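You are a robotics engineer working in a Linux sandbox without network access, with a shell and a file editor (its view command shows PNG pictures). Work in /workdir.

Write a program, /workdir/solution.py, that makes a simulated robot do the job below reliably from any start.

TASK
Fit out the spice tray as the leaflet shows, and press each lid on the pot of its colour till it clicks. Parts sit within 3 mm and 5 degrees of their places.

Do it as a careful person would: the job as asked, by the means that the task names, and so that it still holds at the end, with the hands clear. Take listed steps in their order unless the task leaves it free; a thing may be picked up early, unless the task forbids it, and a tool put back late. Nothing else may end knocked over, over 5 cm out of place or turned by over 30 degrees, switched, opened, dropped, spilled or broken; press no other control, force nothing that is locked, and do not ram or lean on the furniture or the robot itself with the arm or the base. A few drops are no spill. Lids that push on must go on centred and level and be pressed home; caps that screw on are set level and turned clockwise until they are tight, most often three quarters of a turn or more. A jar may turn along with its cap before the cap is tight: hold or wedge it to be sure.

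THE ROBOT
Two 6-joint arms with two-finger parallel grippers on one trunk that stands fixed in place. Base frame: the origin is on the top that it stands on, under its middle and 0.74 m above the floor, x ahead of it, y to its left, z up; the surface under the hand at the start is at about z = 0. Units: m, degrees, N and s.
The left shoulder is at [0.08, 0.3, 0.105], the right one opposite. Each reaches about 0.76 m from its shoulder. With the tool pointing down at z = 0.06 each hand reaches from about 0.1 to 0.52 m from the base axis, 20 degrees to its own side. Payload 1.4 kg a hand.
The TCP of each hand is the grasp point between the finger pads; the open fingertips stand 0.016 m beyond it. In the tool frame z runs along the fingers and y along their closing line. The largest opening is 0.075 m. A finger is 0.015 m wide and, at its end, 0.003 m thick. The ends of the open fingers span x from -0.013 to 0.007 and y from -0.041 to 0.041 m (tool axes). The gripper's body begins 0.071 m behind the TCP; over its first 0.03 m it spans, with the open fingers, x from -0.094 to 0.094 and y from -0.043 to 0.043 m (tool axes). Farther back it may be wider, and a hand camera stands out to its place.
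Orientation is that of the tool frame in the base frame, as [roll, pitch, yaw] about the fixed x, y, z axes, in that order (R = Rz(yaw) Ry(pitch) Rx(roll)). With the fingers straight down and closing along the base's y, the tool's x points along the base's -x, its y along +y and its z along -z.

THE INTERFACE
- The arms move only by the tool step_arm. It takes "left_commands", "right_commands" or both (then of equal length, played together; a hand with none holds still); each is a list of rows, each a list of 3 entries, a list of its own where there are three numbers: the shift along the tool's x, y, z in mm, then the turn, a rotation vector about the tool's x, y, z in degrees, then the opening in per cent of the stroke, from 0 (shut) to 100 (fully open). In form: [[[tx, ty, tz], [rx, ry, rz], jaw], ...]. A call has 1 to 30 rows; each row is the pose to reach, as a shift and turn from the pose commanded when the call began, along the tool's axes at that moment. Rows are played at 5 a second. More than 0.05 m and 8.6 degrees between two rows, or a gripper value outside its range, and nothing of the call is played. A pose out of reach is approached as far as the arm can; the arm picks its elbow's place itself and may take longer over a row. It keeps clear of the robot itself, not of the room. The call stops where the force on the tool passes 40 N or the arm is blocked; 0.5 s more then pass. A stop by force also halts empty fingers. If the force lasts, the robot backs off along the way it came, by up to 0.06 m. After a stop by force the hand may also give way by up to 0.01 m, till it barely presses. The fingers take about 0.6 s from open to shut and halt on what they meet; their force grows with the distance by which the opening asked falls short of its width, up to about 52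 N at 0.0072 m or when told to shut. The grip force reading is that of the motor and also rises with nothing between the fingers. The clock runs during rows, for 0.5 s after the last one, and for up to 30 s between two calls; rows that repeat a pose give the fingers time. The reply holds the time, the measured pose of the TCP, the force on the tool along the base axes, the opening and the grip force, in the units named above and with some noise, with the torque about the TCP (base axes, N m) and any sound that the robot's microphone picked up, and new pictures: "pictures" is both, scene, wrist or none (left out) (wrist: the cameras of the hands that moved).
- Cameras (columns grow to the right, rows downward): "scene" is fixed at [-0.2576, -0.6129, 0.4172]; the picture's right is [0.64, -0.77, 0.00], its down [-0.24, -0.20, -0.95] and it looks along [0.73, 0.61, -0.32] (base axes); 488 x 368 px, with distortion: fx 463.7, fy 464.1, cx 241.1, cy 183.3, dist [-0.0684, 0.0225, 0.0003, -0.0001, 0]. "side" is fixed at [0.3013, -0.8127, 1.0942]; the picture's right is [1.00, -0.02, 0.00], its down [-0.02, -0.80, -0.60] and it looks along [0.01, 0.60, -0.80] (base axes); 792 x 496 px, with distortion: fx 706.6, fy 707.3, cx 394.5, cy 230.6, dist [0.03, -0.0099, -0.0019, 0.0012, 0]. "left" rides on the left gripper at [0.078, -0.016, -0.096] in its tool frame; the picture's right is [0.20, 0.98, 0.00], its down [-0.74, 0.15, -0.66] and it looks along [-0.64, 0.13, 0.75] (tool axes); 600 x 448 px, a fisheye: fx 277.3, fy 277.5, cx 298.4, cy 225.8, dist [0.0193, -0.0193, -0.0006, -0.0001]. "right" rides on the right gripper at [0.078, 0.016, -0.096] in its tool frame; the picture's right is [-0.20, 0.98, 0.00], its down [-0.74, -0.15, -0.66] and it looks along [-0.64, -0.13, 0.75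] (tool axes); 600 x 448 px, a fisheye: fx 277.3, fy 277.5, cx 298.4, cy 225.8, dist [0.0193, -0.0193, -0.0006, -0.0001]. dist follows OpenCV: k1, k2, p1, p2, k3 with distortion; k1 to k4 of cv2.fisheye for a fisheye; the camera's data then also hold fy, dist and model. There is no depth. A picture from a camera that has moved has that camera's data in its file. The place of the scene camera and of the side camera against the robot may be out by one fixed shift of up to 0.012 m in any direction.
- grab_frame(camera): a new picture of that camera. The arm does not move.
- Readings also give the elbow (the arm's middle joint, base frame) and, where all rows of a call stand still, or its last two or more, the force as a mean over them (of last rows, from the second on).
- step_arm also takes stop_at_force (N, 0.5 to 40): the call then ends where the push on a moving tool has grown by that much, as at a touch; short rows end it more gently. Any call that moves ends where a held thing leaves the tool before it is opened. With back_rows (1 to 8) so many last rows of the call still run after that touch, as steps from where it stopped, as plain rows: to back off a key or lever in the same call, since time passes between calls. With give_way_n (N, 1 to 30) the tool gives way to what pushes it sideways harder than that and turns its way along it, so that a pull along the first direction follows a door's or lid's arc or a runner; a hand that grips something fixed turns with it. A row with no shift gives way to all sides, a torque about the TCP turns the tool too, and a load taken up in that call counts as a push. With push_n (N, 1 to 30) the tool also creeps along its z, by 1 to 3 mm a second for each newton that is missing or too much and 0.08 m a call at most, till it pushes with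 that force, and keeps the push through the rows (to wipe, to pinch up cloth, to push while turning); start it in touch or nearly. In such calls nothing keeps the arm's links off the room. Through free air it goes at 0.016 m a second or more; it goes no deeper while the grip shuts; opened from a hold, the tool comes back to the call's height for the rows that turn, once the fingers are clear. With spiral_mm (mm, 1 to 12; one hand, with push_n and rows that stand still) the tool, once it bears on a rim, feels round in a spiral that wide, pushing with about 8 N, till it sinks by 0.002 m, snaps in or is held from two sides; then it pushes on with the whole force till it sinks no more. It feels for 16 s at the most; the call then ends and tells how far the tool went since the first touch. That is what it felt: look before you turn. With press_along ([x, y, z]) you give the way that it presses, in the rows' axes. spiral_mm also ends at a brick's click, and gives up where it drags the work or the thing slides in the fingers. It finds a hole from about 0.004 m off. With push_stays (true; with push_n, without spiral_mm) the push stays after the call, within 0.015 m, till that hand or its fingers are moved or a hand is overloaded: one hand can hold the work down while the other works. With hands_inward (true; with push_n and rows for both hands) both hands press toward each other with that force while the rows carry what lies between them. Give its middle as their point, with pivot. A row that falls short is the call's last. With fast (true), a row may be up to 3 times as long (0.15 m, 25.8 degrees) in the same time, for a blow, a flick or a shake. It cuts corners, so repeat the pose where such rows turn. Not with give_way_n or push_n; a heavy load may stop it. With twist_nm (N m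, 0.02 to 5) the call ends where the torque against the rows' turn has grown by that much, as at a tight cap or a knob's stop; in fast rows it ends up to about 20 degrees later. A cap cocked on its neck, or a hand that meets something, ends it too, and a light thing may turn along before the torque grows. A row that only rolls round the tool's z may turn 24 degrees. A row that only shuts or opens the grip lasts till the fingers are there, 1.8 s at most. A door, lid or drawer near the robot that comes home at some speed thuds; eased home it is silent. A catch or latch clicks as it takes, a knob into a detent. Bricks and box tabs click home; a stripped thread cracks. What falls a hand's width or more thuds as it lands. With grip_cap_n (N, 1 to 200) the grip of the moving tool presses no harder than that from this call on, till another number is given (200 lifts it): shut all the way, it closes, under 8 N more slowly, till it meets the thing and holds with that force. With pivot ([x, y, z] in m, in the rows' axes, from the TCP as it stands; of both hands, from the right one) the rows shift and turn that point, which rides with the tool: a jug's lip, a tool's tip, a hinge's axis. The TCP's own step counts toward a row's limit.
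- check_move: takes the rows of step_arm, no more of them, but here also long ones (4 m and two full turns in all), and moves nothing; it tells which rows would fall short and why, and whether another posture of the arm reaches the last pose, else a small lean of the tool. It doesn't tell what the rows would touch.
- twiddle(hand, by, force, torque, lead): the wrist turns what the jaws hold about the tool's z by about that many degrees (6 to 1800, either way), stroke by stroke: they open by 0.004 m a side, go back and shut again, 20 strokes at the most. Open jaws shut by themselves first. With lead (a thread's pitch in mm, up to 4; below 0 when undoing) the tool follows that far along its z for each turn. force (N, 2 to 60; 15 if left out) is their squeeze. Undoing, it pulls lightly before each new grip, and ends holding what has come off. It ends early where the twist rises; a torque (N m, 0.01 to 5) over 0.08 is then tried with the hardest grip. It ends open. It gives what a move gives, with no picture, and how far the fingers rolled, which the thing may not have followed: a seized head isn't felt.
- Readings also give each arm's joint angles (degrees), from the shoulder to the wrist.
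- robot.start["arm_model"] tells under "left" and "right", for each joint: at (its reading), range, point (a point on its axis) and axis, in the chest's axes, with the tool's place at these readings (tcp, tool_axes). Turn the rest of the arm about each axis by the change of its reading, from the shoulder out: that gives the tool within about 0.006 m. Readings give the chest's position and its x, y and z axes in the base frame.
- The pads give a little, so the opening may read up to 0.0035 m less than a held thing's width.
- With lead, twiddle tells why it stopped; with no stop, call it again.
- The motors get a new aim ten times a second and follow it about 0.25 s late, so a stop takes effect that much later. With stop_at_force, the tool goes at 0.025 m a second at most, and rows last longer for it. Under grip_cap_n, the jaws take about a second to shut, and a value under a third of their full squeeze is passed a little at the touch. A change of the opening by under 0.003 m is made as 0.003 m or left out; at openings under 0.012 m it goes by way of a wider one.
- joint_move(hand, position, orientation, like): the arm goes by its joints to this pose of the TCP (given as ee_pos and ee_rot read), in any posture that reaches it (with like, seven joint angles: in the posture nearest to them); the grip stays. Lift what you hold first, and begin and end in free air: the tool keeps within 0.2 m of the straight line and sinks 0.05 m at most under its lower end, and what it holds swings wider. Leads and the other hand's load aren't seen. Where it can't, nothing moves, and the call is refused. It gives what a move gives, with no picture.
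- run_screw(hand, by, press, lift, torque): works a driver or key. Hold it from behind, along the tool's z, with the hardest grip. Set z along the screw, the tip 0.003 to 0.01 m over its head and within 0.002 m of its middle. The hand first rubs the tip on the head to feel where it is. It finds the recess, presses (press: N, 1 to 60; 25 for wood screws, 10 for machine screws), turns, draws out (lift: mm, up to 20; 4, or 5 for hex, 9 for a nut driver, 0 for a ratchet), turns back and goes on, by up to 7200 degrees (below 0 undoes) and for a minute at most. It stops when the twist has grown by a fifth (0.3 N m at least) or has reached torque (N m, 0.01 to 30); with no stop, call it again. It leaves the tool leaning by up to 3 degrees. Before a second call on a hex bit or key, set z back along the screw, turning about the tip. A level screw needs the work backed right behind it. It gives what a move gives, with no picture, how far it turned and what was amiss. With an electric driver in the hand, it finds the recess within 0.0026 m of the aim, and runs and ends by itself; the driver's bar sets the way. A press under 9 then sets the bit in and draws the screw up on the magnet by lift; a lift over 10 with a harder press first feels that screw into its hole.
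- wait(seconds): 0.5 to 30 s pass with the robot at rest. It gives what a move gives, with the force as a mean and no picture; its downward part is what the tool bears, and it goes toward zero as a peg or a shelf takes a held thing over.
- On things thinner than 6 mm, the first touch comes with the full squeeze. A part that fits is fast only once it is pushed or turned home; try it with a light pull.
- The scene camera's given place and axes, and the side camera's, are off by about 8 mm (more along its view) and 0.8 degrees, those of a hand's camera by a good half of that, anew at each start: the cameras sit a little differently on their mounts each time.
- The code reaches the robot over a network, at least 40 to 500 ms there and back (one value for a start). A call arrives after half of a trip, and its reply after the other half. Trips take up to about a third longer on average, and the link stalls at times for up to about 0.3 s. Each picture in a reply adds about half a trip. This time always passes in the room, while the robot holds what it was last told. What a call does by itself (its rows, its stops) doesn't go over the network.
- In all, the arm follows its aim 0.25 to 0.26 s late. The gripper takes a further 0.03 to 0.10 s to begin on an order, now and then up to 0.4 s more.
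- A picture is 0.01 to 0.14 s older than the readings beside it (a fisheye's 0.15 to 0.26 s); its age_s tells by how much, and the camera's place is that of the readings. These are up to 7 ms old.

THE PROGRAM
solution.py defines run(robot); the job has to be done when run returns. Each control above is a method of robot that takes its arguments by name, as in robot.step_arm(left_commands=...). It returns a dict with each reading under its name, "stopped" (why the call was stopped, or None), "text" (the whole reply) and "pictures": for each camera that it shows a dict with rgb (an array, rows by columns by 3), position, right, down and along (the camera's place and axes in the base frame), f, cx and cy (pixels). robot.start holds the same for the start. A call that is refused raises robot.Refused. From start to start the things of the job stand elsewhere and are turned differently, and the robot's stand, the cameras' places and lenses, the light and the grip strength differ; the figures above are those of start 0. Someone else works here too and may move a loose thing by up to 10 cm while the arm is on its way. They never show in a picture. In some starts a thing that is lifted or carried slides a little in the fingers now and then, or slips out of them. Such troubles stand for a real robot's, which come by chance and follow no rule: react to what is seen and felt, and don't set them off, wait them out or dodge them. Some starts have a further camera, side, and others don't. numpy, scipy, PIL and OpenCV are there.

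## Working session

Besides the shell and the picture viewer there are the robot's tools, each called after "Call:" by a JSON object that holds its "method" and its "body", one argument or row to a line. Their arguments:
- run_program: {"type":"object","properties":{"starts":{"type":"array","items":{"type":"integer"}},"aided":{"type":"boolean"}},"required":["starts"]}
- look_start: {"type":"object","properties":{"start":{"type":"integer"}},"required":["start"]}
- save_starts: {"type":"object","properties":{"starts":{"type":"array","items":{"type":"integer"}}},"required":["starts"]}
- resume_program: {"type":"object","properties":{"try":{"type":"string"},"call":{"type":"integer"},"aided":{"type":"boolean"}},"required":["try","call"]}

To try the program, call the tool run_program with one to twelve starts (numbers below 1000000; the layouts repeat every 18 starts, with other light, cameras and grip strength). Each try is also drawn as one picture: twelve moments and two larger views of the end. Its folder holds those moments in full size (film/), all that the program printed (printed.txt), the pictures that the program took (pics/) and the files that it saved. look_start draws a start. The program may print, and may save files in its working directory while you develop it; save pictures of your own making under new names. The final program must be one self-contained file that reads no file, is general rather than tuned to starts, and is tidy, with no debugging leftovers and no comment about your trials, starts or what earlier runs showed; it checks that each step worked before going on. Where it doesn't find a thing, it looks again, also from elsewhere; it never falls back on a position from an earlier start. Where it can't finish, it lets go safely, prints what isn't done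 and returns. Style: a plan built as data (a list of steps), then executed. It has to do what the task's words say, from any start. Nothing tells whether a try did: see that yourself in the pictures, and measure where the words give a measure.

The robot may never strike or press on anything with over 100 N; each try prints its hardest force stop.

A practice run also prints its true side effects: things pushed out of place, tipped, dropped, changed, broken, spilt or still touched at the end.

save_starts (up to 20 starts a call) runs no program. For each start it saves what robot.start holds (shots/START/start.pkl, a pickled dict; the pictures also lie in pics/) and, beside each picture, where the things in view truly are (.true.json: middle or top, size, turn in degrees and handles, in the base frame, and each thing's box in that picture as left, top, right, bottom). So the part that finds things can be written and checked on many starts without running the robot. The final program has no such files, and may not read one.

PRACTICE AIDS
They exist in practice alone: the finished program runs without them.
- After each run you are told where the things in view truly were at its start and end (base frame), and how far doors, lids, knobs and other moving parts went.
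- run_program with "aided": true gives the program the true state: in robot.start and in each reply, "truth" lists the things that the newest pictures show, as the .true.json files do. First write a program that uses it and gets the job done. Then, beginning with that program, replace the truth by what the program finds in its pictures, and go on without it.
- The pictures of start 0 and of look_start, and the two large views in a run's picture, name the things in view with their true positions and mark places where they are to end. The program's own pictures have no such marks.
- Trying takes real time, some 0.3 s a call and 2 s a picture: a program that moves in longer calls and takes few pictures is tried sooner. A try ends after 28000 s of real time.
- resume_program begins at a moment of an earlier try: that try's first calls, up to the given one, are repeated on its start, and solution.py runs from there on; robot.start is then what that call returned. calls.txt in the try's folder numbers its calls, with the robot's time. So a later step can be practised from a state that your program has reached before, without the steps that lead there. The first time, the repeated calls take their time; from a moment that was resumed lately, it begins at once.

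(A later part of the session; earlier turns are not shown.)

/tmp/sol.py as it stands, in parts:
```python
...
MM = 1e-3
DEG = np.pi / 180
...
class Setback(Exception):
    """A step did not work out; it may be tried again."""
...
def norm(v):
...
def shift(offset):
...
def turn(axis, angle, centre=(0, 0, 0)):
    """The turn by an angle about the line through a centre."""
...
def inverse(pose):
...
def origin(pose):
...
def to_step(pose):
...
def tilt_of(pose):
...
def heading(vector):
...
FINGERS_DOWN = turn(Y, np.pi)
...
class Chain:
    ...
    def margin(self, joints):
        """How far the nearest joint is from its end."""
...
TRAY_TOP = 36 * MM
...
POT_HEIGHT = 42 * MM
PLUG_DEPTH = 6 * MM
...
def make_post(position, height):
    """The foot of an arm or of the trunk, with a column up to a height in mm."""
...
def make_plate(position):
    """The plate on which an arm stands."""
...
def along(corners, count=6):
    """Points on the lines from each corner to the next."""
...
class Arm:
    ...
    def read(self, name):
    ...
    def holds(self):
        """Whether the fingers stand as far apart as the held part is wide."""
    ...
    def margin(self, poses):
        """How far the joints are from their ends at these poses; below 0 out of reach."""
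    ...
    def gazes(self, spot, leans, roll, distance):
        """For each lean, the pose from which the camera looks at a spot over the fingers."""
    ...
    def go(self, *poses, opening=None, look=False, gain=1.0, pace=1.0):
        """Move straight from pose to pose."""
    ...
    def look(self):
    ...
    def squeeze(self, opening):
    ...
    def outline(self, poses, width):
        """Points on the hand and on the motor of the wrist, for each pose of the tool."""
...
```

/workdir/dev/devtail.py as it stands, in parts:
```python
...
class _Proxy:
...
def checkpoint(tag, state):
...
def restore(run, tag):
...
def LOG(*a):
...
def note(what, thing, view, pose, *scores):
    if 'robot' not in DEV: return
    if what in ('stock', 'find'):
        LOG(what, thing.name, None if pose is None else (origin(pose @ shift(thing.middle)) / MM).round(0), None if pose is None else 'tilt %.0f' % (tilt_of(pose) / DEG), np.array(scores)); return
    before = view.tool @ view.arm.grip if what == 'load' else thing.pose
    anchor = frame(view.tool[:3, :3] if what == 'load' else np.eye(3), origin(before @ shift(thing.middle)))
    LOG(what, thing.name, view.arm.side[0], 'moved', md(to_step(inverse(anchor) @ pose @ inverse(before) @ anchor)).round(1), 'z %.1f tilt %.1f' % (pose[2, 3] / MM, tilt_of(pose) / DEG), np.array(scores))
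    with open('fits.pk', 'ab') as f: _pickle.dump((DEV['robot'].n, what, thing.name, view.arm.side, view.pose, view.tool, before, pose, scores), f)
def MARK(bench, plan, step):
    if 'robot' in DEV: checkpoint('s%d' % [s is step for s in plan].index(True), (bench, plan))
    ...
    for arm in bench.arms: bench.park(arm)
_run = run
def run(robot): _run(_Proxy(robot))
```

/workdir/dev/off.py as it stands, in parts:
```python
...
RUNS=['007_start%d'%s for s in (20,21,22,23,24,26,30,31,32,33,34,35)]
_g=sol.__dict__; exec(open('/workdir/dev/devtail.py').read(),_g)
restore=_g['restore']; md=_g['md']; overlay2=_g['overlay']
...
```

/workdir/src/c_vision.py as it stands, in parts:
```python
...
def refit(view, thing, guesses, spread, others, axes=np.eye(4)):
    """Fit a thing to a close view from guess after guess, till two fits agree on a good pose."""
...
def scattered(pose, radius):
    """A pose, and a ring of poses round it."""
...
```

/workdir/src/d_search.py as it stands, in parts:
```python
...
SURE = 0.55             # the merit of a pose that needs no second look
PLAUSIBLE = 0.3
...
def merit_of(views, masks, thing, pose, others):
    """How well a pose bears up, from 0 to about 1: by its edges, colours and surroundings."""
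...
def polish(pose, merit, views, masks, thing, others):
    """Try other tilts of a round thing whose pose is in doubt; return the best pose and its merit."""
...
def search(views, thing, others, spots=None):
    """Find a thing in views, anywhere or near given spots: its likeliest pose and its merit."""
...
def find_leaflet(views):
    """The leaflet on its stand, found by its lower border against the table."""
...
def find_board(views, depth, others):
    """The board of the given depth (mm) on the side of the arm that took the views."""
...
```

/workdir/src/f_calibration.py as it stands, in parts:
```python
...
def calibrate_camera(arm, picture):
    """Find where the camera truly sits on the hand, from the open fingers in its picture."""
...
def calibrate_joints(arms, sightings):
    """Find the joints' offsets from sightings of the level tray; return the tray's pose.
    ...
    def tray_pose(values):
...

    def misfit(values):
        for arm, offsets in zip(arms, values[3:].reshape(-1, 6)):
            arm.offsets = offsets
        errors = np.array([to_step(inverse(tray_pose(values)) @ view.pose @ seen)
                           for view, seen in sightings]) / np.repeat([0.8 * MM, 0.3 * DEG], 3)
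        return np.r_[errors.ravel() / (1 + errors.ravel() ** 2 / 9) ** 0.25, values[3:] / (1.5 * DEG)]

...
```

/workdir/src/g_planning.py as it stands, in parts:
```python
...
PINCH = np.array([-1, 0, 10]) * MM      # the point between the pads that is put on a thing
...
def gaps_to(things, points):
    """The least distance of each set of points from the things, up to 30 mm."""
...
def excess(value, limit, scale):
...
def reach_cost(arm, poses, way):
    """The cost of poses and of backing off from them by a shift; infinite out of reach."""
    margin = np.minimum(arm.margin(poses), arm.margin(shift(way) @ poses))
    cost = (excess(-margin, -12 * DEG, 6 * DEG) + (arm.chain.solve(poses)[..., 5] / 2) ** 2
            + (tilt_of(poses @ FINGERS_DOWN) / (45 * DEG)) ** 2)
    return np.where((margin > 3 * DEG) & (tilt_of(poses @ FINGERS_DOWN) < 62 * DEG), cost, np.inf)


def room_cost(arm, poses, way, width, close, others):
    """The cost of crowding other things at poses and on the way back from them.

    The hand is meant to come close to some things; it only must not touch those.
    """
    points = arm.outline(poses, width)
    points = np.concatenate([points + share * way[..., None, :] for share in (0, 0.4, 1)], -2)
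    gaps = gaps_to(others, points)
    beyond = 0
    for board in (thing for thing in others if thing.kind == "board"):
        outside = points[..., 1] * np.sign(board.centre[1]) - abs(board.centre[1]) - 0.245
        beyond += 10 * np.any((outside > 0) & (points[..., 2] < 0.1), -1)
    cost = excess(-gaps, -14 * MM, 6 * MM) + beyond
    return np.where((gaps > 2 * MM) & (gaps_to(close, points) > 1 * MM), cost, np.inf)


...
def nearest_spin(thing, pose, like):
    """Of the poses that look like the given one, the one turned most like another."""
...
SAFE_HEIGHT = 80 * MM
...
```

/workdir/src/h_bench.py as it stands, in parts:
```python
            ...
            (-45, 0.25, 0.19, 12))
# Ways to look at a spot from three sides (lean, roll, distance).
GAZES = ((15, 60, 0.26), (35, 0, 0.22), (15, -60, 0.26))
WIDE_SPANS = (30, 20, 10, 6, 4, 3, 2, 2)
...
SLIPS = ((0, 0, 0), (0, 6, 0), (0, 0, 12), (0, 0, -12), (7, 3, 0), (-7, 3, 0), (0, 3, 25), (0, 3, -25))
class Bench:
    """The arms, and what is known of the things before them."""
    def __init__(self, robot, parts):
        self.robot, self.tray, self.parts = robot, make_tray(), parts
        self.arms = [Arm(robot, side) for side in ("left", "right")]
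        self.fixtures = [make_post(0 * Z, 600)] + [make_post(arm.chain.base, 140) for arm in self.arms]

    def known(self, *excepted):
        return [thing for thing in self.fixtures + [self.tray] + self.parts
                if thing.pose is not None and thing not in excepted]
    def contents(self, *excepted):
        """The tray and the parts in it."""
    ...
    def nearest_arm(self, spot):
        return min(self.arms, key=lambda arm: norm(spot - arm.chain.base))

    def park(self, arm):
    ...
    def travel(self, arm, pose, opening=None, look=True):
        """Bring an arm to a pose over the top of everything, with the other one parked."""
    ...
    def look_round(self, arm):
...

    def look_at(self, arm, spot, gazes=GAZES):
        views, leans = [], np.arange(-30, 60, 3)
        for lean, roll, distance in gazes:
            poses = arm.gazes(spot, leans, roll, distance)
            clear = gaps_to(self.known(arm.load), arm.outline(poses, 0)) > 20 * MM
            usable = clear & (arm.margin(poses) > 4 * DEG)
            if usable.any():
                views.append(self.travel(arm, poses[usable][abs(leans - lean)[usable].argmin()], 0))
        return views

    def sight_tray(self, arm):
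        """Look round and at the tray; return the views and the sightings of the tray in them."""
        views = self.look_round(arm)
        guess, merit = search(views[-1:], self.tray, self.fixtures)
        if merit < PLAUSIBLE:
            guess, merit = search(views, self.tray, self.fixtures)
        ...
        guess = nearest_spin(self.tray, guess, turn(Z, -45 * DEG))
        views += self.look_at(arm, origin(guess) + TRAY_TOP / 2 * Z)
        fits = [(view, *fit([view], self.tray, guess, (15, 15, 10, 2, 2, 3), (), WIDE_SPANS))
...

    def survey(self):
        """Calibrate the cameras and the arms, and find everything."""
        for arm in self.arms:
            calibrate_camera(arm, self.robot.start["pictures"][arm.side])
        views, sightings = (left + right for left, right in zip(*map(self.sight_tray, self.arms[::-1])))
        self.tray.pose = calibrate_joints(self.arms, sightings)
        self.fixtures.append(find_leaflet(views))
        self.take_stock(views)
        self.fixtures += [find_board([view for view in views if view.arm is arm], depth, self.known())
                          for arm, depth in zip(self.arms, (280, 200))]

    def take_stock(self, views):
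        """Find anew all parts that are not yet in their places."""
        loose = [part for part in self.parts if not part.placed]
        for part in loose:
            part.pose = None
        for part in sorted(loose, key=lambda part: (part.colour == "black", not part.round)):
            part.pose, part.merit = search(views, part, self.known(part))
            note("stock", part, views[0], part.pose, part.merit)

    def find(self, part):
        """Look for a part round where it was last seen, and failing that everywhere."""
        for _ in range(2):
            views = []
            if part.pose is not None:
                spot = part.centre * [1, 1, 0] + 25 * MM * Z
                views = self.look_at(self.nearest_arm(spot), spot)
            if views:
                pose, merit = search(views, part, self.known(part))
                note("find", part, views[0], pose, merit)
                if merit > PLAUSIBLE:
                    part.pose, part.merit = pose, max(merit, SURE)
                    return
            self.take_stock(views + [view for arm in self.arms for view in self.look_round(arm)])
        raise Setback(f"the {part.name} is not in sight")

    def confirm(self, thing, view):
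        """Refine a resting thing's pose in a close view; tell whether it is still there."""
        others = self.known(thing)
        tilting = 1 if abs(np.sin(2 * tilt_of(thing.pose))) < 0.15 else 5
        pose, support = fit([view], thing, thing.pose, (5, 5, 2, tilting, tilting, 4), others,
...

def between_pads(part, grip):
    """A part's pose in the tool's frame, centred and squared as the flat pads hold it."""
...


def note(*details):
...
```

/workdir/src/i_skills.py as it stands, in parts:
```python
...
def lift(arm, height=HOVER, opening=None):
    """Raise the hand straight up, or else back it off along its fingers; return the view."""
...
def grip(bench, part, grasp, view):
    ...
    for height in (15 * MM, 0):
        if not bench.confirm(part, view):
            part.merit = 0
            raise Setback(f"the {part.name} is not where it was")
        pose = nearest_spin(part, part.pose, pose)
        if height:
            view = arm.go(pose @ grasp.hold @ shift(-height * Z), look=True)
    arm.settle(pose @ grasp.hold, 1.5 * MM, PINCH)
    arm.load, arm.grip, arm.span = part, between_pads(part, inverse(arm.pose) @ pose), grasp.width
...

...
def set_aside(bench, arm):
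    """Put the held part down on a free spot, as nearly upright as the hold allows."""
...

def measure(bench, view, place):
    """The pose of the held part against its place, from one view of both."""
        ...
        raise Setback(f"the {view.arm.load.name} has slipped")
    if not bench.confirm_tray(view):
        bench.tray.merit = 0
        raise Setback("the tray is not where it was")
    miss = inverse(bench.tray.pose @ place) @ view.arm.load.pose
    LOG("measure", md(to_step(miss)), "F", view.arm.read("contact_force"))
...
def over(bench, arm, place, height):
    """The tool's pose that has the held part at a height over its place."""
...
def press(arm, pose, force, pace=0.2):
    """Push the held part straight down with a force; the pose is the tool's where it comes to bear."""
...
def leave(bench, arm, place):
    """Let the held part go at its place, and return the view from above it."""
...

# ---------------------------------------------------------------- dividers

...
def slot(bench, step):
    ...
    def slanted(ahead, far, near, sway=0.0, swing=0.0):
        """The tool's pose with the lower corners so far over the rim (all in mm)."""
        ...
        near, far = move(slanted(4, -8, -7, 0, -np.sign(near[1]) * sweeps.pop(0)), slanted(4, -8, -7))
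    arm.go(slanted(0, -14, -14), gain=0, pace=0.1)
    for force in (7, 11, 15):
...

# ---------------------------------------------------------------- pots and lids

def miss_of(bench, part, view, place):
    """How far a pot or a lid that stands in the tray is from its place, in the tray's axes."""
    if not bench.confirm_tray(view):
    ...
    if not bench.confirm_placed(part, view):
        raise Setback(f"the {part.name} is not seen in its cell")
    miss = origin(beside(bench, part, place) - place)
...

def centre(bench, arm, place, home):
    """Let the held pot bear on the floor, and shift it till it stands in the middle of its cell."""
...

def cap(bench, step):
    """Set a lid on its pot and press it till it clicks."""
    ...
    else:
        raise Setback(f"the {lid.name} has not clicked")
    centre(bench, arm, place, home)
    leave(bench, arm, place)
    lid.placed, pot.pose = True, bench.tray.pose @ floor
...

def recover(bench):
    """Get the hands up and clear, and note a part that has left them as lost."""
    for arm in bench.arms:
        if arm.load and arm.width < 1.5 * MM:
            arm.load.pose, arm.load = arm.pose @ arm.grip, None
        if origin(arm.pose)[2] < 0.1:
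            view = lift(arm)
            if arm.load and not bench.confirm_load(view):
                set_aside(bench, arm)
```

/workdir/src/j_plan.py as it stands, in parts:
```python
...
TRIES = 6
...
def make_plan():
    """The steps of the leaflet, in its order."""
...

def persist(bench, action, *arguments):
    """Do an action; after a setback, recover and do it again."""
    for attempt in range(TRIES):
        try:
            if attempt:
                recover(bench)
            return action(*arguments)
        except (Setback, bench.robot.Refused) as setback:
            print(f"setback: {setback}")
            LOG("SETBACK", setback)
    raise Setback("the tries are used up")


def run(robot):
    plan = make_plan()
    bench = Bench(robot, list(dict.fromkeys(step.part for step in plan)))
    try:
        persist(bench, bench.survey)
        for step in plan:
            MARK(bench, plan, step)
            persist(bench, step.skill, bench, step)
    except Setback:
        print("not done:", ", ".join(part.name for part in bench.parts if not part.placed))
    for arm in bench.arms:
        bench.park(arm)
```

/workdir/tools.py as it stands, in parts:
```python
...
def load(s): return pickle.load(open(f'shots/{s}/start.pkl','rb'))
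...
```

```bash
cd /workdir && python - <<'E'
p='src/g_planning.py'; s=open(p).read()
s=s.replace('''    return np.where((margin > 3 * DEG) & (tilt_of(poses @ FINGERS_DOWN) < 62 * DEG), cost, np.inf)''',
'''    leeway = 2 * DEG if arm.load else 0
    return np.where((margin > 3 * DEG - leeway) & (tilt_of(poses @ FINGERS_DOWN) < 62 * DEG + leeway),
                    cost, np.inf)''')
s=s.replace('''    gaps = gaps_to(others, points)
    beyond = 0''','''    gaps, narrows = gaps_to(others, points), gaps_to(close, points)
    beyond = 0''')
s=s.replace('''    cost = excess(-gaps, -14 * MM, 6 * MM) + beyond
    return np.where((gaps > 2 * MM) & (gaps_to(close, points) > 1 * MM), cost, np.inf)''',
'''    cost = excess(-gaps, -14 * MM, 6 * MM) + excess(-narrows, -2.5 * MM, 1.5 * MM) + beyond
    leeway = 2 * MM if arm.load else 0
    return np.where((gaps > 2 * MM - leeway) & (narrows > 1 * MM - leeway), cost, np.inf)''')
open(p,'w').write(s)

p='src/h_bench.py'; s=open(p).read()
s=s.replace('''        self.fixtures = [make_post(0 * Z, 600)] + [make_post(arm.chain.base, 140) for arm in self.arms]
''','''        self.fixtures = [make_post(0 * Z, 600)]
        for arm in self.arms:
            self.fixtures += [make_post(arm.chain.base, 140), make_plate(arm.chain.base)]
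''')
s=s.replace('''        return min(self.arms, key=lambda arm: norm(spot - arm.chain.base))''',
'''        """The arm nearest to a spot, of those that hold nothing."""
        return min(self.arms, key=lambda arm: (arm.load is not None, norm(spot - arm.chain.base)))''')
a=s.index("    def survey(self)"); b=s.index("def between_pads")
s=s[:a]+'''    def survey(self):
        """Calibrate the cameras and the arms, and find everything."""
        for arm in self.arms:
            calibrate_camera(arm, self.robot.start["pictures"][arm.side])
        views, sightings = (left + right for left, right in zip(*map(self.sight_tray, self.arms[::-1])))
        self.tray.pose, self.tray.merit = calibrate_joints(self.arms, sightings), SURE
        self.fixtures.append(find_leaflet(views))
        self.fixtures += [find_board([view for view in views if view.arm is arm], depth, self.known())
                          for arm, depth in zip(self.arms, (280, 200))]
        self.take_stock(views)

    def take_stock(self, views):
        """Find anew all parts that are not yet in their places, the clearest ones first."""
        loose = [part for part in self.parts if not part.placed]
        for part in loose:
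            part.pose, part.merit = None, part.round - (part.colour == "black") / 2
        for bar in (SURE, 0):
            for part in sorted(loose, key=lambda part: -part.merit):
                if part.pose is None:
                    pose, part.merit = search(views, part, self.known(part))
                    part.pose = pose if part.merit > bar else None
                    note("stock", part, views[0], part.pose, part.merit)

    def find(self, part):
        """Look for a part round where it was last seen, and failing that everywhere."""
        for _ in range(2):
            views = []
            if part.pose is not None:
                spot = part.centre * [1, 1, 0] + 25 * MM * Z
                views = self.look_at(self.nearest_arm(spot), spot, 0.15 + part.radius)
            if views:
                pose, merit = search(views, part, self.known(part))
                note("find", part, views[0], pose, merit)
                if merit > (PLAUSIBLE if part.round else 1.5 * PLAUSIBLE):
                    part.pose, part.merit = pose, max(merit, SURE)
                    return
            self.take_stock(views + [view for arm in self.arms for view in self.look_round(arm)])
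        raise Setback(f"the {part.name} is not in sight")

    def find_tray(self):
        """Look for the tray round where it was last seen."""
        arm = self.nearest_arm(self.tray.centre)
        views = self.look_at(arm, self.tray.centre, 0.3)
        pose, merit = search(views, self.tray, self.fixtures)
        note("find", self.tray, views[0], pose, merit)
        if pose is not None:
            self.move_tray(nearest_spin(self.tray, pose, self.tray.pose))
        if not any(map(self.confirm_tray, self.look_at(arm, self.tray.centre, 0.22, GAZES[1:2]))):
            raise Setback("the tray is not in sight")

    def move_tray(self, pose):
        motion = pose @ inverse(self.tray.pose)
        for thing in self.contents():
            thing.pose = motion @ thing.pose

    def confirm(self, part, view):
        """Refine a resting part's pose in a close view; tell whether it is still there."""
        others, masks = self.known(part), [view.masks[False]]
        tilting = 1 if abs(np.sin(2 * tilt_of(part.pose))) < 0.15 else 5
        pose, support = refit(view, part, scattered(part.pose, 4 * MM), (5, 5, 2, tilting, tilting, 4), others)
        merit = merit_of([view], masks, part, pose, others)
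        if merit < 1.5 * PLAUSIBLE:
            pose, merit = polish(pose, merit, [view], masks, part, others)
        note("confirm", part, view, pose, support, merit)
        there = merit > PLAUSIBLE or support > 0.78
        part.pose, part.merit = (pose, SURE) if there else (part.pose, 0)
        return there

    def confirm_tray(self, view):
        """Refine the tray's pose, and with it those of the parts in it."""
        if view.arm.load:
            view.arm.load.pose = view.tool @ view.arm.grip
        level = shift(origin(self.tray.pose) * [1, 1, 0]) @ turn(Z, heading(self.tray.pose[:3, 0]))
        pose, self.tray.merit = refit(view, self.tray, scattered(level, 4 * MM), (5, 5, 2, 0.6, 0.6, 2),
                                      self.known(self.tray))
        note("tray", self.tray, view, pose, self.tray.merit)
        if self.tray.merit >= SURE:
            self.move_tray(pose)
        return self.tray.merit >= SURE

    def confirm_placed(self, part, view):
        """Refine where a part stands in the tray, at the height that it has there."""
        play = 2 * MM if part.round else 0.3 * MM
        pose, support = refit(view, part, scattered(part.pose, play), (play / MM, play / MM, 0.1, 0.1, 0.1, 0.1),
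                              self.known(part), self.tray.pose)
        note("placed", part, view, pose, support)
        if support > 0.4:
            part.pose = pose
        return support > 0.4

    def confirm_load(self, view):
        """Refine how the held part lies between the pads, where it may have slid or turned."""
        arm, part = view.arm, view.arm.load
        if not arm.holds():
            return False
        guesses = [view.tool @ shift([x * MM, 0, z * MM]) @ turn(Y, pitch * DEG, PINCH)
                   @ between_pads(part, arm.grip) for x, z, pitch in SLIPS]
        pose, support = refit(view, part, guesses, (3, 0.15, 3, 0.1, 5, 0.1), self.contents(part), view.tool)
        note("load", part, view, pose, support)
        if support > 0.35:
            arm.grip, part.pose = inverse(view.tool) @ pose, pose
        return support > 0.35


'''+s[b:]
s=s.replace('''# Ways to look at a spot from three sides (lean, roll, distance).
GAZES = ((15, 60, 0.26), (35, 0, 0.22), (15, -60, 0.26))''','''# Ways to look at a spot from three sides (lean, roll, share of a distance).
GAZES = ((15, 60, 1), (35, 0, 0.9), (15, -60, 1))''')
s=s.replace('''    def look_at(self, arm, spot, gazes=GAZES):
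        views, leans = [], np.arange(-30, 60, 3)
        for lean, roll, distance in gazes:
            poses = arm.gazes(spot, leans, roll, distance)
            clear = gaps_to(self.known(arm.load), arm.outline(poses, 0)) > 20 * MM
            usable = clear & (arm.margin(poses) > 4 * DEG)
            if usable.any():
                views.append(self.travel(arm, poses[usable][abs(leans - lean)[usable].argmin()], 0))
        return views
''','''    def look_at(self, arm, spot, distance, gazes=GAZES):
        """Look at a spot from several sides, from a distance or as near to it as there is room."""
        views, leans = [], np.arange(-30, 60, 3)
        for lean, roll, share in gazes:
            for extra in (0, 0.04, 0.08):
                poses = arm.gazes(spot, leans, roll, share * distance + extra)
                points = arm.outline(poses, 0)
                usable = ((gaps_to(self.known(arm.load), points) > 20 * MM) & (arm.margin(poses) > 4 * DEG)
                          & (points[..., 2].min(-1) > SAFE_HEIGHT))
                if usable.any():
                    views.append(self.travel(arm, poses[usable][abs(leans - lean)[usable].argmin()], 0))
                    break
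        return views
''')
s=s.replace("self.look_at(arm, origin(guess) + TRAY_TOP / 2 * Z)","self.look_at(arm, origin(guess) + TRAY_TOP / 2 * Z, 0.255)")
open(p,'w').write(s)

p='src/f_calibration.py'; s=open(p).read()
s=s.replace('''    misfit(values)
    return tray_pose(values)''','''    LOG("calibration", np.sqrt(np.mean(misfit(values) ** 2)), abs(misfit(values)).max(), values[3:] / DEG)
    if np.mean(misfit(values) ** 2) > 4:
        misfit(guess)
        raise Setback("the sightings of the tray do not agree")
    return tray_pose(values)''')
open(p,'w').write(s)

p='src/i_skills.py'; s=open(p).read()
s=s.replace('''        if not bench.confirm(part, view):
            part.merit = 0
            raise Setback(f"the {part.name} is not where it was")
        pose = nearest_spin(part, part.pose, pose)
''','''        if not bench.confirm(part, view):
            raise Setback(f"the {part.name} is not where it was")
        pose = nearest_spin(part, part.pose, pose)
        change = to_step(inverse(grasp.pose) @ pose)
        if norm(change[:3]) > 18 * MM or norm(change[3:]) > 12 * DEG:
            raise Setback(f"the {part.name} lies otherwise than it seemed")
''')
s=s.replace('''    if not bench.confirm_tray(view):
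        bench.tray.merit = 0
        raise Setback("the tray is not where it was")
    miss = inverse''','''    check_tray(bench, view)
    miss = inverse''')
s=s.replace('''def measure(bench, view, place):''','''def check_tray(bench, view):
    if not bench.confirm_tray(view):
        raise Setback("the tray is not where it was")


def measure(bench, view, place):''')
a=s.index("    arm.go(slanted(0, -14, -14), gain=0, pace=0.1)"); b=s.index("# ---------------------------------------------------------------- pots and lids")
s=s[:a]+'''    arm.go(slanted(0, -14, -14), over(bench, arm, place, 0), gain=0, pace=0.1)
    for force in (3, 5, 8, 0):
        if not force:
            raise Setback(f"the {part.name} does not go fully down")
        press(arm, over(bench, arm, place, 0), force, 0.1)
        check_tray(bench, arm.look())
        LOG("DEPTH", (inverse(bench.tray.pose @ place) @ part.pose @ shift(origin(inverse(arm.grip)) * X))[2, 3] / MM)
        if (inverse(bench.tray.pose @ place) @ part.pose @ shift(origin(inverse(arm.grip)) * X))[2, 3] < 1.8 * MM:
            break
        arm.go(*scattered(arm.target, 8 * MM)[::-1], gain=0, pace=0.2)
    press(arm, over(bench, arm, place, 0), 0, 0.5)
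    miss_of(bench, part, leave(bench, arm, place), place)
    part.pose, part.placed = bench.tray.pose @ place, True


'''+s[b:]
a=s.index("def miss_of"); b=s.index("def centre")
blk=s[a:b]; s=s[:a]+s[b:]
blk=blk.replace('''    if not bench.confirm_tray(view):
        raise Setback("the tray is not where it was")
''','''    check_tray(bench, view)
''').replace("a pot or a lid that stands","a part that stands").replace("is not seen in its cell","is not seen in its place")
s=s.replace("# ---------------------------------------------------------------- dividers",blk+"# ---------------------------------------------------------------- dividers")
s=s.replace('''    else:
        raise Setback(f"the {lid.name} has not clicked")
''','''    else:
        if not clings(bench, arm, pot, home):
            raise Setback(f"the {lid.name} has not clicked")
''')
s=s.replace('''def cap(bench, step):''','''def clings(bench, arm, pot, home):
    """Pull the held lid up a little, and tell whether the pot comes along."""
    view = arm.go(home, shift(12 * MM * Z) @ home, look=True, gain=0, pace=0.3)
    measure(bench, view, np.eye(4))
    hanging, standing = (
        refit(view, pot, [pose], (1, 1, 1, 1, 1, 1), bench.known(pot))[1]
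        for pose in (arm.load.pose @ shift((PLUG_DEPTH - POT_HEIGHT) * Z), pot.pose))
    arm.go(home, gain=0, pace=0.2)
    return hanging > standing


def cap(bench, step):''')
a=s.index("def recover")
s=s[:a]+'''def recover(bench):
    """Get the hands up and clear, note a part that has left them as lost, and see to the tray."""
    for arm in bench.arms:
        if arm.load:
            arm.squeeze(0)
            if arm.width < 1.5 * MM:
                arm.load.pose, arm.load = arm.pose @ arm.grip, None
        if origin(arm.pose)[2] < 0.1:
            view = lift(arm)
            if arm.load and not bench.confirm_load(view):
                set_aside(bench, arm)
    if bench.tray.pose is not None and bench.tray.merit < SURE:
        bench.find_tray()


def withdraw(bench):
    """Put down what the hands still hold, and park them."""
    for arm in bench.arms:
        if arm.load:
            set_aside(bench, arm)
        bench.park(arm)


'''
open(p,'w').write(s)
p='src/j_plan.py'; s=open(p).read()
a=s.index("def persist")
s=s[:a]+'''def persist(bench, action, *arguments):
    """Do an action; after a setback, recover and do it again.  Tell whether it got done."""
    for attempt in range(TRIES):
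        try:
            if attempt:
                recover(bench)
            action(bench, *arguments)
            return True
        except (Setback, bench.robot.Refused) as setback:
            print(f"setback: {setback}")
            LOG("SETBACK", setback)
    return False


def run(robot):
    plan = make_plan()
    bench = Bench(robot, list(dict.fromkeys(step.part for step in plan)))
    if persist(bench, Bench.survey):
        while plan and persist(bench, plan[0].skill, plan[0]):
            plan.pop(0)
            MARK(bench, plan)
    for step in plan:
        print(f"not done: {step.skill.__name__} the {step.part.name}")
    persist(bench, withdraw)
'''
s=s.replace("    if persist(bench, Bench.survey):\n","    if persist(bench, Bench.survey):\n        MARK(bench, plan)\n")
open(p,'w').write(s)
p='dev/devtail.py'; s=open(p).read()
a=s.index("def MARK"); b=s.index("_run = run")
s=s[:a]+'''def MARK(bench, plan):
    if 'robot' in DEV: checkpoint('s%d' % (21 - len(plan)), (bench, plan))
def carry_on(robot, run, k, stop=99):
    robot = _Proxy(robot); bench, plan = restore(run, 's%d' % k); plan = plan[-(21 - k):]
    MARK(bench, plan)
    while plan and 21 - len(plan) < stop and persist(bench, plan[0].skill, plan[0]):
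        plan.pop(0); MARK(bench, plan)
    persist(bench, withdraw)
'''+s[b:]
s=s.replace("    if what in ('stock', 'find'):\n","    if what in ('stock', 'find'):\n        if what == 'stock' and pose is None: return\n")
open(p,'w').write(s)
E
sed -i 's/^_g=sol.__dict__; exec/_g=sol.__dict__; exec/' dev/off.py; echo "_g['LOG']=lambda *a: None" >> dev/off.py; python build.py dev/x_full.py; (python dev/t_plan.py 0,1,2,3,4,5,6,7,8 > /tmp/a.txt 2>&1 & python dev/t_plan.py 9,10,11,12,13,14,15,16,17 > /tmp/b.txt 2>&1; wait); cat /tmp/a.txt /tmp/b.txt | sed -E 's/ [a-z]{2}:[lr]-?[0-9]+\/[0-5]\b//g'
```

```text
1924 lines
0 2s
1 2s
2 3s [yellow pot t90 r w44 phi-70 ->(0.16,-0.00) 12 c17] [orange lid t55 d14 l w14 phi-20 ->(0.16,0.00) 0 c12]
3 2s
4 2s bp:l40/6 [orange lid t56 d14 l w14 phi-20 ->(0.16,0.00) 0 c12]
5 3s [blue pot t90 d22 r w44 phi-60 ->(0.16,-0.00) 12 c15]
6 3s bp:r50/9 [orange lid t61 d14 l w14 phi-30 ->(0.16,0.02) 0 c12]
7 3s [blue lid t58 d15 l w14 phi-30 ->(0.16,0.00) 0 c12]
8 2s gp:l40/6
9 2s
10 3s [orange lid t54 d21 l w44 phi50 ->(0.17,0.06) 30 c14]
11 2s [blue lid t56 d14 l w14 phi-20 ->(0.16,0.00) 0 c12]
12 3s ol:l40/7 [blue lid t56 d14 l w14 phi-20 ->(0.22,0.12) 0 c13]
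13 3s [green pot t90 r w44 phi-80 ->(0.16,-0.01) 24 c9] [yellow pot t90 r w44 phi-60 ->(0.16,-0.00) 12 c16] [blue pot t90 r w44 phi-100 ->(0.16,-0.02) 90 c27] bp:l40/8 [orange lid t58 d15 l w14 phi-30 ->(0.16,0.00) 0 c12]
14 3s [yellow pot t90 r w44 phi-70 ->(0.16,-0.00) 12 c17] [black pot t90 r w44 phi-70 ->(0.16,-0.00) 12 c6] ol:l20/7
15 2s [green pot t90 r w44 phi100 ->(0.22,-0.04) 90 c28] gp:r40/8
16 2s
17 2s yellow pot STUCK op:l40/10 [blue lid t59 d15 l w14 phi-30 ->(0.16,0.00) 0 c12]
```

Call:
{"method": "run_program", "body": {
  "starts": [42,43,44,45,46,47]
}}

```text
start 42: the program ran to its end; ended at 1043 s after 296 calls; force stops 0; side effects: none; picture: runs/026_start42/film.png
truly, at the start (base frame, m): spice tray middle [0.295, -0.042, 0.018], turned 170.0 degrees; long divider middle [0.446, 0.205, 0.032], turned -90.0 degrees; short divider middle [0.403, 0.205, 0.032], turned -90.0 degrees; short divider middle [0.489, 0.205, 0.032], turned -90.0 degrees; red spice pot middle [0.443, -0.209, 0.039], turned 35.0 degrees; yellow spice pot middle [0.492, -0.287, 0.028], turned 104.0 degrees; green spice pot middle [0.228, -0.244, 0.021], turned 110.0 degrees; blue spice pot middle [0.403, -0.457, 0.022], turned 2.0 degrees; orange spice pot middle [0.327, -0.183, 0.039], turned 110.0 degrees; black spice pot middle [0.369, -0.28, 0.039], turned -171.0 degrees; red pot lid middle [0.334, 0.182, 0.03], turned -69.0 degrees; yellow pot lid middle [0.266, 0.088, 0.03], turned -90.0 degrees; green pot lid middle [0.471, 0.07, 0.02], turned 115.0 degrees; blue pot lid middle [0.357, 0.323, 0.03], turned 8.0 degrees; orange pot lid middle [0.261, 0.336, 0.022], turned -3.0 degrees; black pot lid middle [0.236, 0.226, 0.03], turned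 -72.0 degrees
truly, at the end (base frame, m): spice tray middle [0.294, -0.046, 0.018], turned 170.0 degrees; long divider middle [0.293, -0.046, 0.022], turned -9.0 degrees; short divider middle [0.266, -0.042, 0.022], turned -99.0 degrees; short divider middle [0.321, -0.05, 0.022], turned -99.0 degrees; red spice pot middle [0.245, -0.008, 0.029], turned 84.0 degrees; yellow spice pot middle [0.298, -0.018, 0.029], turned 120.0 degrees; green spice pot middle [0.353, -0.028, 0.029], turned -162.0 degrees; blue spice pot middle [0.403, -0.457, 0.022], turned 2.0 degrees; orange spice pot middle [0.288, -0.075, 0.029], turned -160.0 degrees; black spice pot middle [0.344, -0.082, 0.029], turned -109.0 degrees; red pot lid middle [0.334, 0.182, 0.03], turned -69.0 degrees; yellow pot lid middle [0.266, 0.088, 0.03], turned -90.0 degrees; green pot lid middle [0.471, 0.07, 0.02], turned 115.0 degrees; blue pot lid middle [0.357, 0.323, 0.03], turned 8.0 degrees; orange pot lid middle [0.261, 0.336, 0.022], turned -3.0 degrees; black pot lid middle [0.236, 0.226, 0.03], turned -72.0 degrees
setback: the long divider cannot be grasped
setback: the orange pot is not seen in its place
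setback: the orange pot is not in sight
setback: the orange pot is not in sight
setback: the orange pot is not in sight
setback: the orange pot is not in sight
setback: the orange pot is not in sight
not done: stand the orange pot
not done: stand the blue pot
not done: cap the green lid
not done: cap the yellow lid
not done: cap the red lid
not done: cap the black lid
not done: cap the orange lid
not done: cap the blue lid
not done: trim the green lid
not done: trim the yellow lid
not done: trim the red lid
not done: trim the black lid
not done: trim the orange lid
not done: trim the blue lid

start 43: the program ran to its end; ended at 796 s after 350 calls; force stops 0; side effects: none; picture: runs/026_start43/film.png
truly, at the start (base frame, m): spice tray middle [0.33, 0.062, 0.018], turned -101.0 degrees; long divider middle [0.446, 0.305, 0.032], turned -90.0 degrees; short divider middle [0.403, 0.305, 0.032], turned -90.0 degrees; short divider middle [0.489, 0.305, 0.032], turned -90.0 degrees; red spice pot middle [0.241, -0.12, 0.028], turned -146.0 degrees; yellow spice pot middle [0.419, -0.286, 0.039], turned 11.0 degrees; green spice pot middle [0.455, -0.041, 0.028], turned -27.0 degrees; blue spice pot middle [0.286, -0.298, 0.039], turned 167.0 degrees; orange spice pot middle [0.301, -0.204, 0.039], turned 94.0 degrees; black spice pot middle [0.421, -0.128, 0.039], turned -48.0 degrees; red pot lid middle [0.469, 0.17, 0.019], turned 39.0 degrees; yellow pot lid middle [0.25, 0.208, 0.03], turned 79.0 degrees; green pot lid middle [0.322, 0.32, 0.03], turned 87.0 degrees; blue pot lid middle [0.31, 0.436, 0.021], turned -155.0 degrees; orange pot lid middle [0.216, 0.389, 0.021], turned -106.0 degrees; black pot lid middle [0.253, 0.277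, 0.03], turned -25.0 degrees
truly, at the end (base frame, m): spice tray middle [0.33, 0.061, 0.018], turned -101.0 degrees; long divider middle [0.33, 0.061, 0.022], turned -101.0 degrees; short divider middle [0.325, 0.034, 0.022], turned 169.0 degrees; short divider middle [0.336, 0.089, 0.022], turned 169.0 degrees; red spice pot middle [0.367, 0.11, 0.029], turned -124.0 degrees; yellow spice pot middle [0.356, 0.057, 0.029], turned 48.0 degrees; green spice pot middle [0.347, 0.003, 0.029], turned -85.0 degrees; blue spice pot middle [0.313, 0.123, 0.029], turned -154.0 degrees; orange spice pot middle [0.304, 0.066, 0.029], turned 101.0 degrees; black spice pot middle [0.29, 0.011, 0.029], turned -54.0 degrees; red pot lid middle [0.367, 0.11, 0.056], turned 60.0 degrees; yellow pot lid middle [0.356, 0.057, 0.056], turned 66.0 degrees; green pot lid middle [0.347, 0.003, 0.056], turned 36.0 degrees; blue pot lid middle [0.31, 0.437, 0.021], turned -154.0 degrees; orange pot lid middle [0.216, 0.389, 0.021], turned -106.0 degrees; black pot lid middle [0.29, 0.011, 0.056], turned -17.0 degrees
setback: row 1 steps farther than a row can; nothing moved
setback: row 1 steps farther than a row can; nothing moved
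setback: the fingers missed the orange lid
setback: the fingers missed the orange lid
setback: row 1 steps farther than a row can; nothing moved
setback: row 1 steps farther than a row can; nothing moved
not done: cap the orange lid
not done: cap the blue lid
not done: trim the green lid
not done: trim the yellow lid
not done: trim the red lid
not done: trim the black lid
not done: trim the orange lid
not done: trim the blue lid

start 44: the program ran to its end; ended at 744 s after 192 calls; force stops 0; side effects: spice base is still touched; picture: runs/026_start44/film.png
truly, at the start (base frame, m): spice tray middle [0.357, -0.016, 0.018], turned -6.0 degrees; long divider middle [0.446, 0.205, 0.032], turned -90.0 degrees; short divider middle [0.403, 0.205, 0.032], turned -90.0 degrees; short divider middle [0.489, 0.205, 0.032], turned -90.0 degrees; red spice pot middle [0.369, -0.306, 0.039], turned -98.0 degrees; yellow spice pot middle [0.342, -0.383, 0.039], turned 5.0 degrees; green spice pot middle [0.223, -0.159, 0.022], turned 81.0 degrees; blue spice pot middle [0.256, -0.362, 0.039], turned 142.0 degrees; orange spice pot middle [0.476, -0.193, 0.039], turned 45.0 degrees; black spice pot middle [0.445, -0.319, 0.039], turned -59.0 degrees; red pot lid middle [0.316, 0.102, 0.03], turned -107.0 degrees; yellow pot lid middle [0.217, 0.124, 0.021], turned 84.0 degrees; green pot lid middle [0.296, 0.221, 0.03], turned -80.0 degrees; blue pot lid middle [0.338, 0.281, 0.03], turned -90.0 degrees; orange pot lid middle [0.262, 0.281, 0.03], turned -90.0 degrees; black pot lid middle [0.216, 0.19, 0.021], turned -105.0 degrees
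truly, at the end (base frame, m): spice tray middle [0.146, 0.015, 0.041], turned -13.0 degrees; long divider middle [0.147, 0.014, 0.045], turned -13.0 degrees; short divider middle [0.16, 0.003, 0.002], turned -45.0 degrees; short divider middle [0.174, 0.008, 0.038], turned -103.0 degrees; red spice pot middle [0.369, -0.306, 0.039], turned -98.0 degrees; yellow spice pot middle [0.342, -0.383, 0.039], turned 5.0 degrees; green spice pot middle [0.223, -0.159, 0.022], turned 81.0 degrees; blue spice pot middle [0.256, -0.362, 0.039], turned 142.0 degrees; orange spice pot middle [0.476, -0.193, 0.039], turned 45.0 degrees; black spice pot middle [0.445, -0.319, 0.039], turned -59.0 degrees; red pot lid middle [0.316, 0.102, 0.03], turned -108.0 degrees; yellow pot lid middle [0.217, 0.124, 0.021], turned 84.0 degrees; green pot lid middle [0.296, 0.221, 0.03], turned -80.0 degrees; blue pot lid middle [0.338, 0.281, 0.03], turned -90.0 degrees; orange pot lid middle [0.262, 0.281, 0.03], turned -90.0 degrees; black pot lid middle [0.216, 0.19, 0.021], turned -105.0 degrees
setback: the long divider does not go fully down
setback: the short divider does not go fully down
setback: the short divider is not held as it has to be
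setback: the short divider does not go fully down
setback: the short divider has slipped
setback: the short divider is not in sight
setback: the short divider is not in sight
not done: slot the short divider
not done: slot the short divider
not done: stand the green pot
not done: stand the yellow pot
not done: stand the red pot
not done: stand the black pot
not done: stand the orange pot
not done: stand the blue pot
not done: cap the green lid
not done: cap the yellow lid
not done: cap the red lid
not done: cap the black lid
not done: cap the orange lid
not done: cap the blue lid
not done: trim the green lid
not done: trim the yellow lid
not done: trim the red lid
not done: trim the black lid
not done: trim the orange lid
not done: trim the blue lid

start 45: the program ran to its end; ended at 493 s after 155 calls; force stops 0; side effects: none; picture: runs/026_start45/film.png
truly, at the start (base frame, m): spice tray middle [0.373, 0.044, 0.018], turned -176.0 degrees; long divider middle [0.446, 0.305, 0.032], turned -90.0 degrees; short divider middle [0.403, 0.305, 0.032], turned -90.0 degrees; short divider middle [0.489, 0.305, 0.032], turned -90.0 degrees; red spice pot middle [0.302, -0.199, 0.039], turned -168.0 degrees; yellow spice pot middle [0.504, -0.278, 0.021], turned -10.0 degrees; green spice pot middle [0.231, -0.076, 0.021], turned 4.0 degrees; blue spice pot middle [0.31, -0.289, 0.039], turned -162.0 degrees; orange spice pot middle [0.295, -0.093, 0.039], turned -3.0 degrees; black spice pot middle [0.433, -0.207, 0.039], turned -145.0 degrees; red pot lid middle [0.341, 0.16, 0.012], turned -4.0 degrees; yellow pot lid middle [0.412, 0.165, 0.016], turned 86.0 degrees; green pot lid middle [0.349, 0.245, 0.03], turned 44.0 degrees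; blue pot lid middle [0.382, 0.405, 0.03], turned -117.0 degrees; orange pot lid middle [0.284, 0.412, 0.03], turned 89.0 degrees; black pot lid middle [0.217, 0.231, 0.022], turned -106.0 degrees
truly, at the end (base frame, m): spice tray middle [0.37, 0.043, 0.018], turned -176.0 degrees; long divider middle [0.37, 0.043, 0.027], turned -176.0 degrees; short divider middle [0.158, 0.016, 0.014], turned 161.0 degrees; short divider middle [0.17, 0.124, 0.014], turned 140.0 degrees; red spice pot middle [0.302, -0.199, 0.039], turned -168.0 degrees; yellow spice pot middle [0.504, -0.278, 0.021], turned -10.0 degrees; green spice pot middle [0.231, -0.076, 0.021], turned 4.0 degrees; blue spice pot middle [0.31, -0.289, 0.039], turned -162.0 degrees; orange spice pot middle [0.295, -0.093, 0.039], turned -3.0 degrees; black spice pot middle [0.433, -0.207, 0.039], turned -145.0 degrees; red pot lid middle [0.341, 0.16, 0.012], turned -4.0 degrees; yellow pot lid middle [0.412, 0.165, 0.016], turned 87.0 degrees; green pot lid middle [0.349, 0.245, 0.03], turned 44.0 degrees; blue pot lid middle [0.382, 0.405, 0.03], turned -117.0 degrees; orange pot lid middle [0.284, 0.412, 0.03], turned 89.0 degrees; black pot lid middle [0.216, 0.231, 0.022], turned -106.0 degrees
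setback: the short divider is not where it was
setback: the short divider does not go fully down
setback: the short divider does not go fully down
setback: the short divider does not go fully down
setback: the short divider is not held as it has to be
setback: the short divider does not go fully down
not done: slot the short divider
not done: slot the short divider
not done: stand the green pot
not done: stand the yellow pot
not done: stand the red pot
not done: stand the black pot
not done: stand the orange pot
not done: stand the blue pot
not done: cap the green lid
not done: cap the yellow lid
not done: cap the red lid
not done: cap the black lid
not done: cap the orange lid
not done: cap the blue lid
not done: trim the green lid
not done: trim the yellow lid
not done: trim the red lid
not done: trim the black lid
not done: trim the orange lid
not done: trim the blue lid

start 46: the program ran to its end; ended at 817 s after 421 calls; force stops 0; side effects: none; picture: runs/026_start46/film.png
truly, at the start (base frame, m): spice tray middle [0.28, -0.041, 0.018], turned 3.0 degrees; long divider middle [0.446, 0.205, 0.032], turned -90.0 degrees; short divider middle [0.403, 0.205, 0.032], turned -90.0 degrees; short divider middle [0.489, 0.205, 0.032], turned -90.0 degrees; red spice pot middle [0.413, -0.235, 0.039], turned 176.0 degrees; yellow spice pot middle [0.507, -0.384, 0.021], turned 28.0 degrees; green spice pot middle [0.407, -0.301, 0.039], turned 178.0 degrees; blue spice pot middle [0.345, -0.39, 0.039], turned 165.0 degrees; orange spice pot middle [0.231, -0.169, 0.021], turned 146.0 degrees; black spice pot middle [0.234, -0.268, 0.021], turned 104.0 degrees; red pot lid middle [0.379, 0.103, 0.03], turned -101.0 degrees; yellow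 pot lid middle [0.29, 0.106, 0.03], turned 115.0 degrees; green pot lid middle [0.338, 0.205, 0.03], turned -90.0 degrees; blue pot lid middle [0.302, 0.283, 0.03], turned -168.0 degrees; orange pot lid middle [0.218, 0.331, 0.021], turned -104.0 degrees; black pot lid middle [0.23, 0.198, 0.03], turned 46.0 degrees
truly, at the end (base frame, m): spice tray middle [0.291, -0.064, 0.018], turned -6.0 degrees; long divider middle [0.291, -0.064, 0.022], turned -6.0 degrees; short divider middle [0.319, -0.067, 0.022], turned -96.0 degrees; short divider middle [0.263, -0.061, 0.022], turned -96.0 degrees; red spice pot middle [0.236, -0.03, 0.029], turned 121.0 degrees; yellow spice pot middle [0.294, -0.037, 0.029], turned 69.0 degrees; green spice pot middle [0.348, -0.041, 0.029], turned -178.0 degrees; blue spice pot middle [0.232, -0.086, 0.029], turned -66.0 degrees; orange spice pot middle [0.29, -0.095, 0.029], turned 52.0 degrees; black spice pot middle [0.343, -0.097, 0.029], turned 163.0 degrees; red pot lid middle [0.236, -0.03, 0.056], turned -132.0 degrees; yellow pot lid middle [0.294, -0.037, 0.056], turned 97.0 degrees; green pot lid middle [0.348, -0.041, 0.056], turned -134.0 degrees; blue pot lid middle [0.302, 0.283, 0.03], turned -168.0 degrees; orange pot lid middle [0.149, -0.004, 0.012], turned -128.0 degrees; black pot lid middle [0.343, -0.097, 0.056], turned 17.0 degrees
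setback: the short divider does not go fully down
setback: the short divider does not go fully down
setback: the short divider is not held as it has to be
setback: the fingers missed the orange lid
setback: the orange lid has not gone into its pot
setback: the orange lid has not gone into its pot
setback: the orange lid has not gone into its pot
setback: the orange lid has not gone into its pot
setback: the orange lid has not gone into its pot
not done: cap the orange lid
not done: cap the blue lid
not done: trim the green lid
not done: trim the yellow lid
not done: trim the red lid
not done: trim the black lid
not done: trim the orange lid
not done: trim the blue lid

start 47: the program ran to its end; ended at 582 s after 231 calls; force stops 0; side effects: none; picture: runs/026_start47/film.png
truly, at the start (base frame, m): spice tray middle [0.354, -0.043, 0.018], turned -87.0 degrees; long divider middle [0.446, 0.205, 0.032], turned -90.0 degrees; short divider middle [0.403, 0.205, 0.032], turned -90.0 degrees; short divider middle [0.489, 0.205, 0.032], turned -90.0 degrees; red spice pot middle [0.468, -0.142, 0.021], turned 18.0 degrees; yellow spice pot middle [0.227, -0.197, 0.021], turned -88.0 degrees; green spice pot middle [0.3, -0.258, 0.039], turned 79.0 degrees; blue spice pot middle [0.491, -0.217, 0.021], turned 153.0 degrees; orange spice pot middle [0.466, -0.331, 0.039], turned -94.0 degrees; black spice pot middle [0.295, -0.339, 0.039], turned -51.0 degrees; red pot lid middle [0.356, 0.095, 0.03], turned 18.0 degrees; yellow pot lid middle [0.29, 0.136, 0.03], turned -176.0 degrees; green pot lid middle [0.338, 0.205, 0.03], turned -90.0 degrees; blue pot lid middle [0.349, 0.337, 0.021], turned 30.0 degrees; orange pot lid middle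 [0.262, 0.281, 0.03], turned -90.0 degrees; black pot lid middle [0.257, 0.213, 0.03], turned 127.0 degrees
truly, at the end (base frame, m): spice tray middle [0.355, -0.043, 0.018], turned -87.0 degrees; long divider middle [0.355, -0.043, 0.022], turned -87.0 degrees; short divider middle [0.357, -0.07, 0.022], turned 3.0 degrees; short divider middle [0.354, -0.015, 0.022], turned 3.0 degrees; red spice pot middle [0.38, 0.015, 0.029], turned 52.0 degrees; yellow spice pot middle [0.382, -0.041, 0.029], turned -60.0 degrees; green spice pot middle [0.386, -0.097, 0.029], turned 106.0 degrees; blue spice pot middle [0.325, 0.013, 0.029], turned -174.0 degrees; orange spice pot middle [0.328, -0.045, 0.029], turned -47.0 degrees; black spice pot middle [0.331, -0.1, 0.029], turned -12.0 degrees; red pot lid middle [0.356, 0.095, 0.03], turned 18.0 degrees; yellow pot lid middle [0.17, 0.0, 0.012], turned 143.0 degrees; green pot lid middle [0.386, -0.097, 0.056], turned -117.0 degrees; blue pot lid middle [0.349, 0.337, 0.021], turned 30.0 degrees; orange pot lid middle [0.262, 0.281, 0.03], turned -90.0 degrees; black pot lid middle [0.257, 0.213, 0.03], turned 127.0 degrees
setback: the tray is not where it was
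setback: the tray is not in sight
setback: the tray is not in sight
setback: the tray is not in sight
setback: the tray is not in sight
setback: the tray is not in sight
not done: cap the yellow lid
not done: cap the red lid
not done: cap the black lid
not done: cap the orange lid
not done: cap the blue lid
not done: trim the green lid
not done: trim the yellow lid
not done: trim the red lid
not done: trim the black lid
not done: trim the orange lid
not done: trim the blue lid
```

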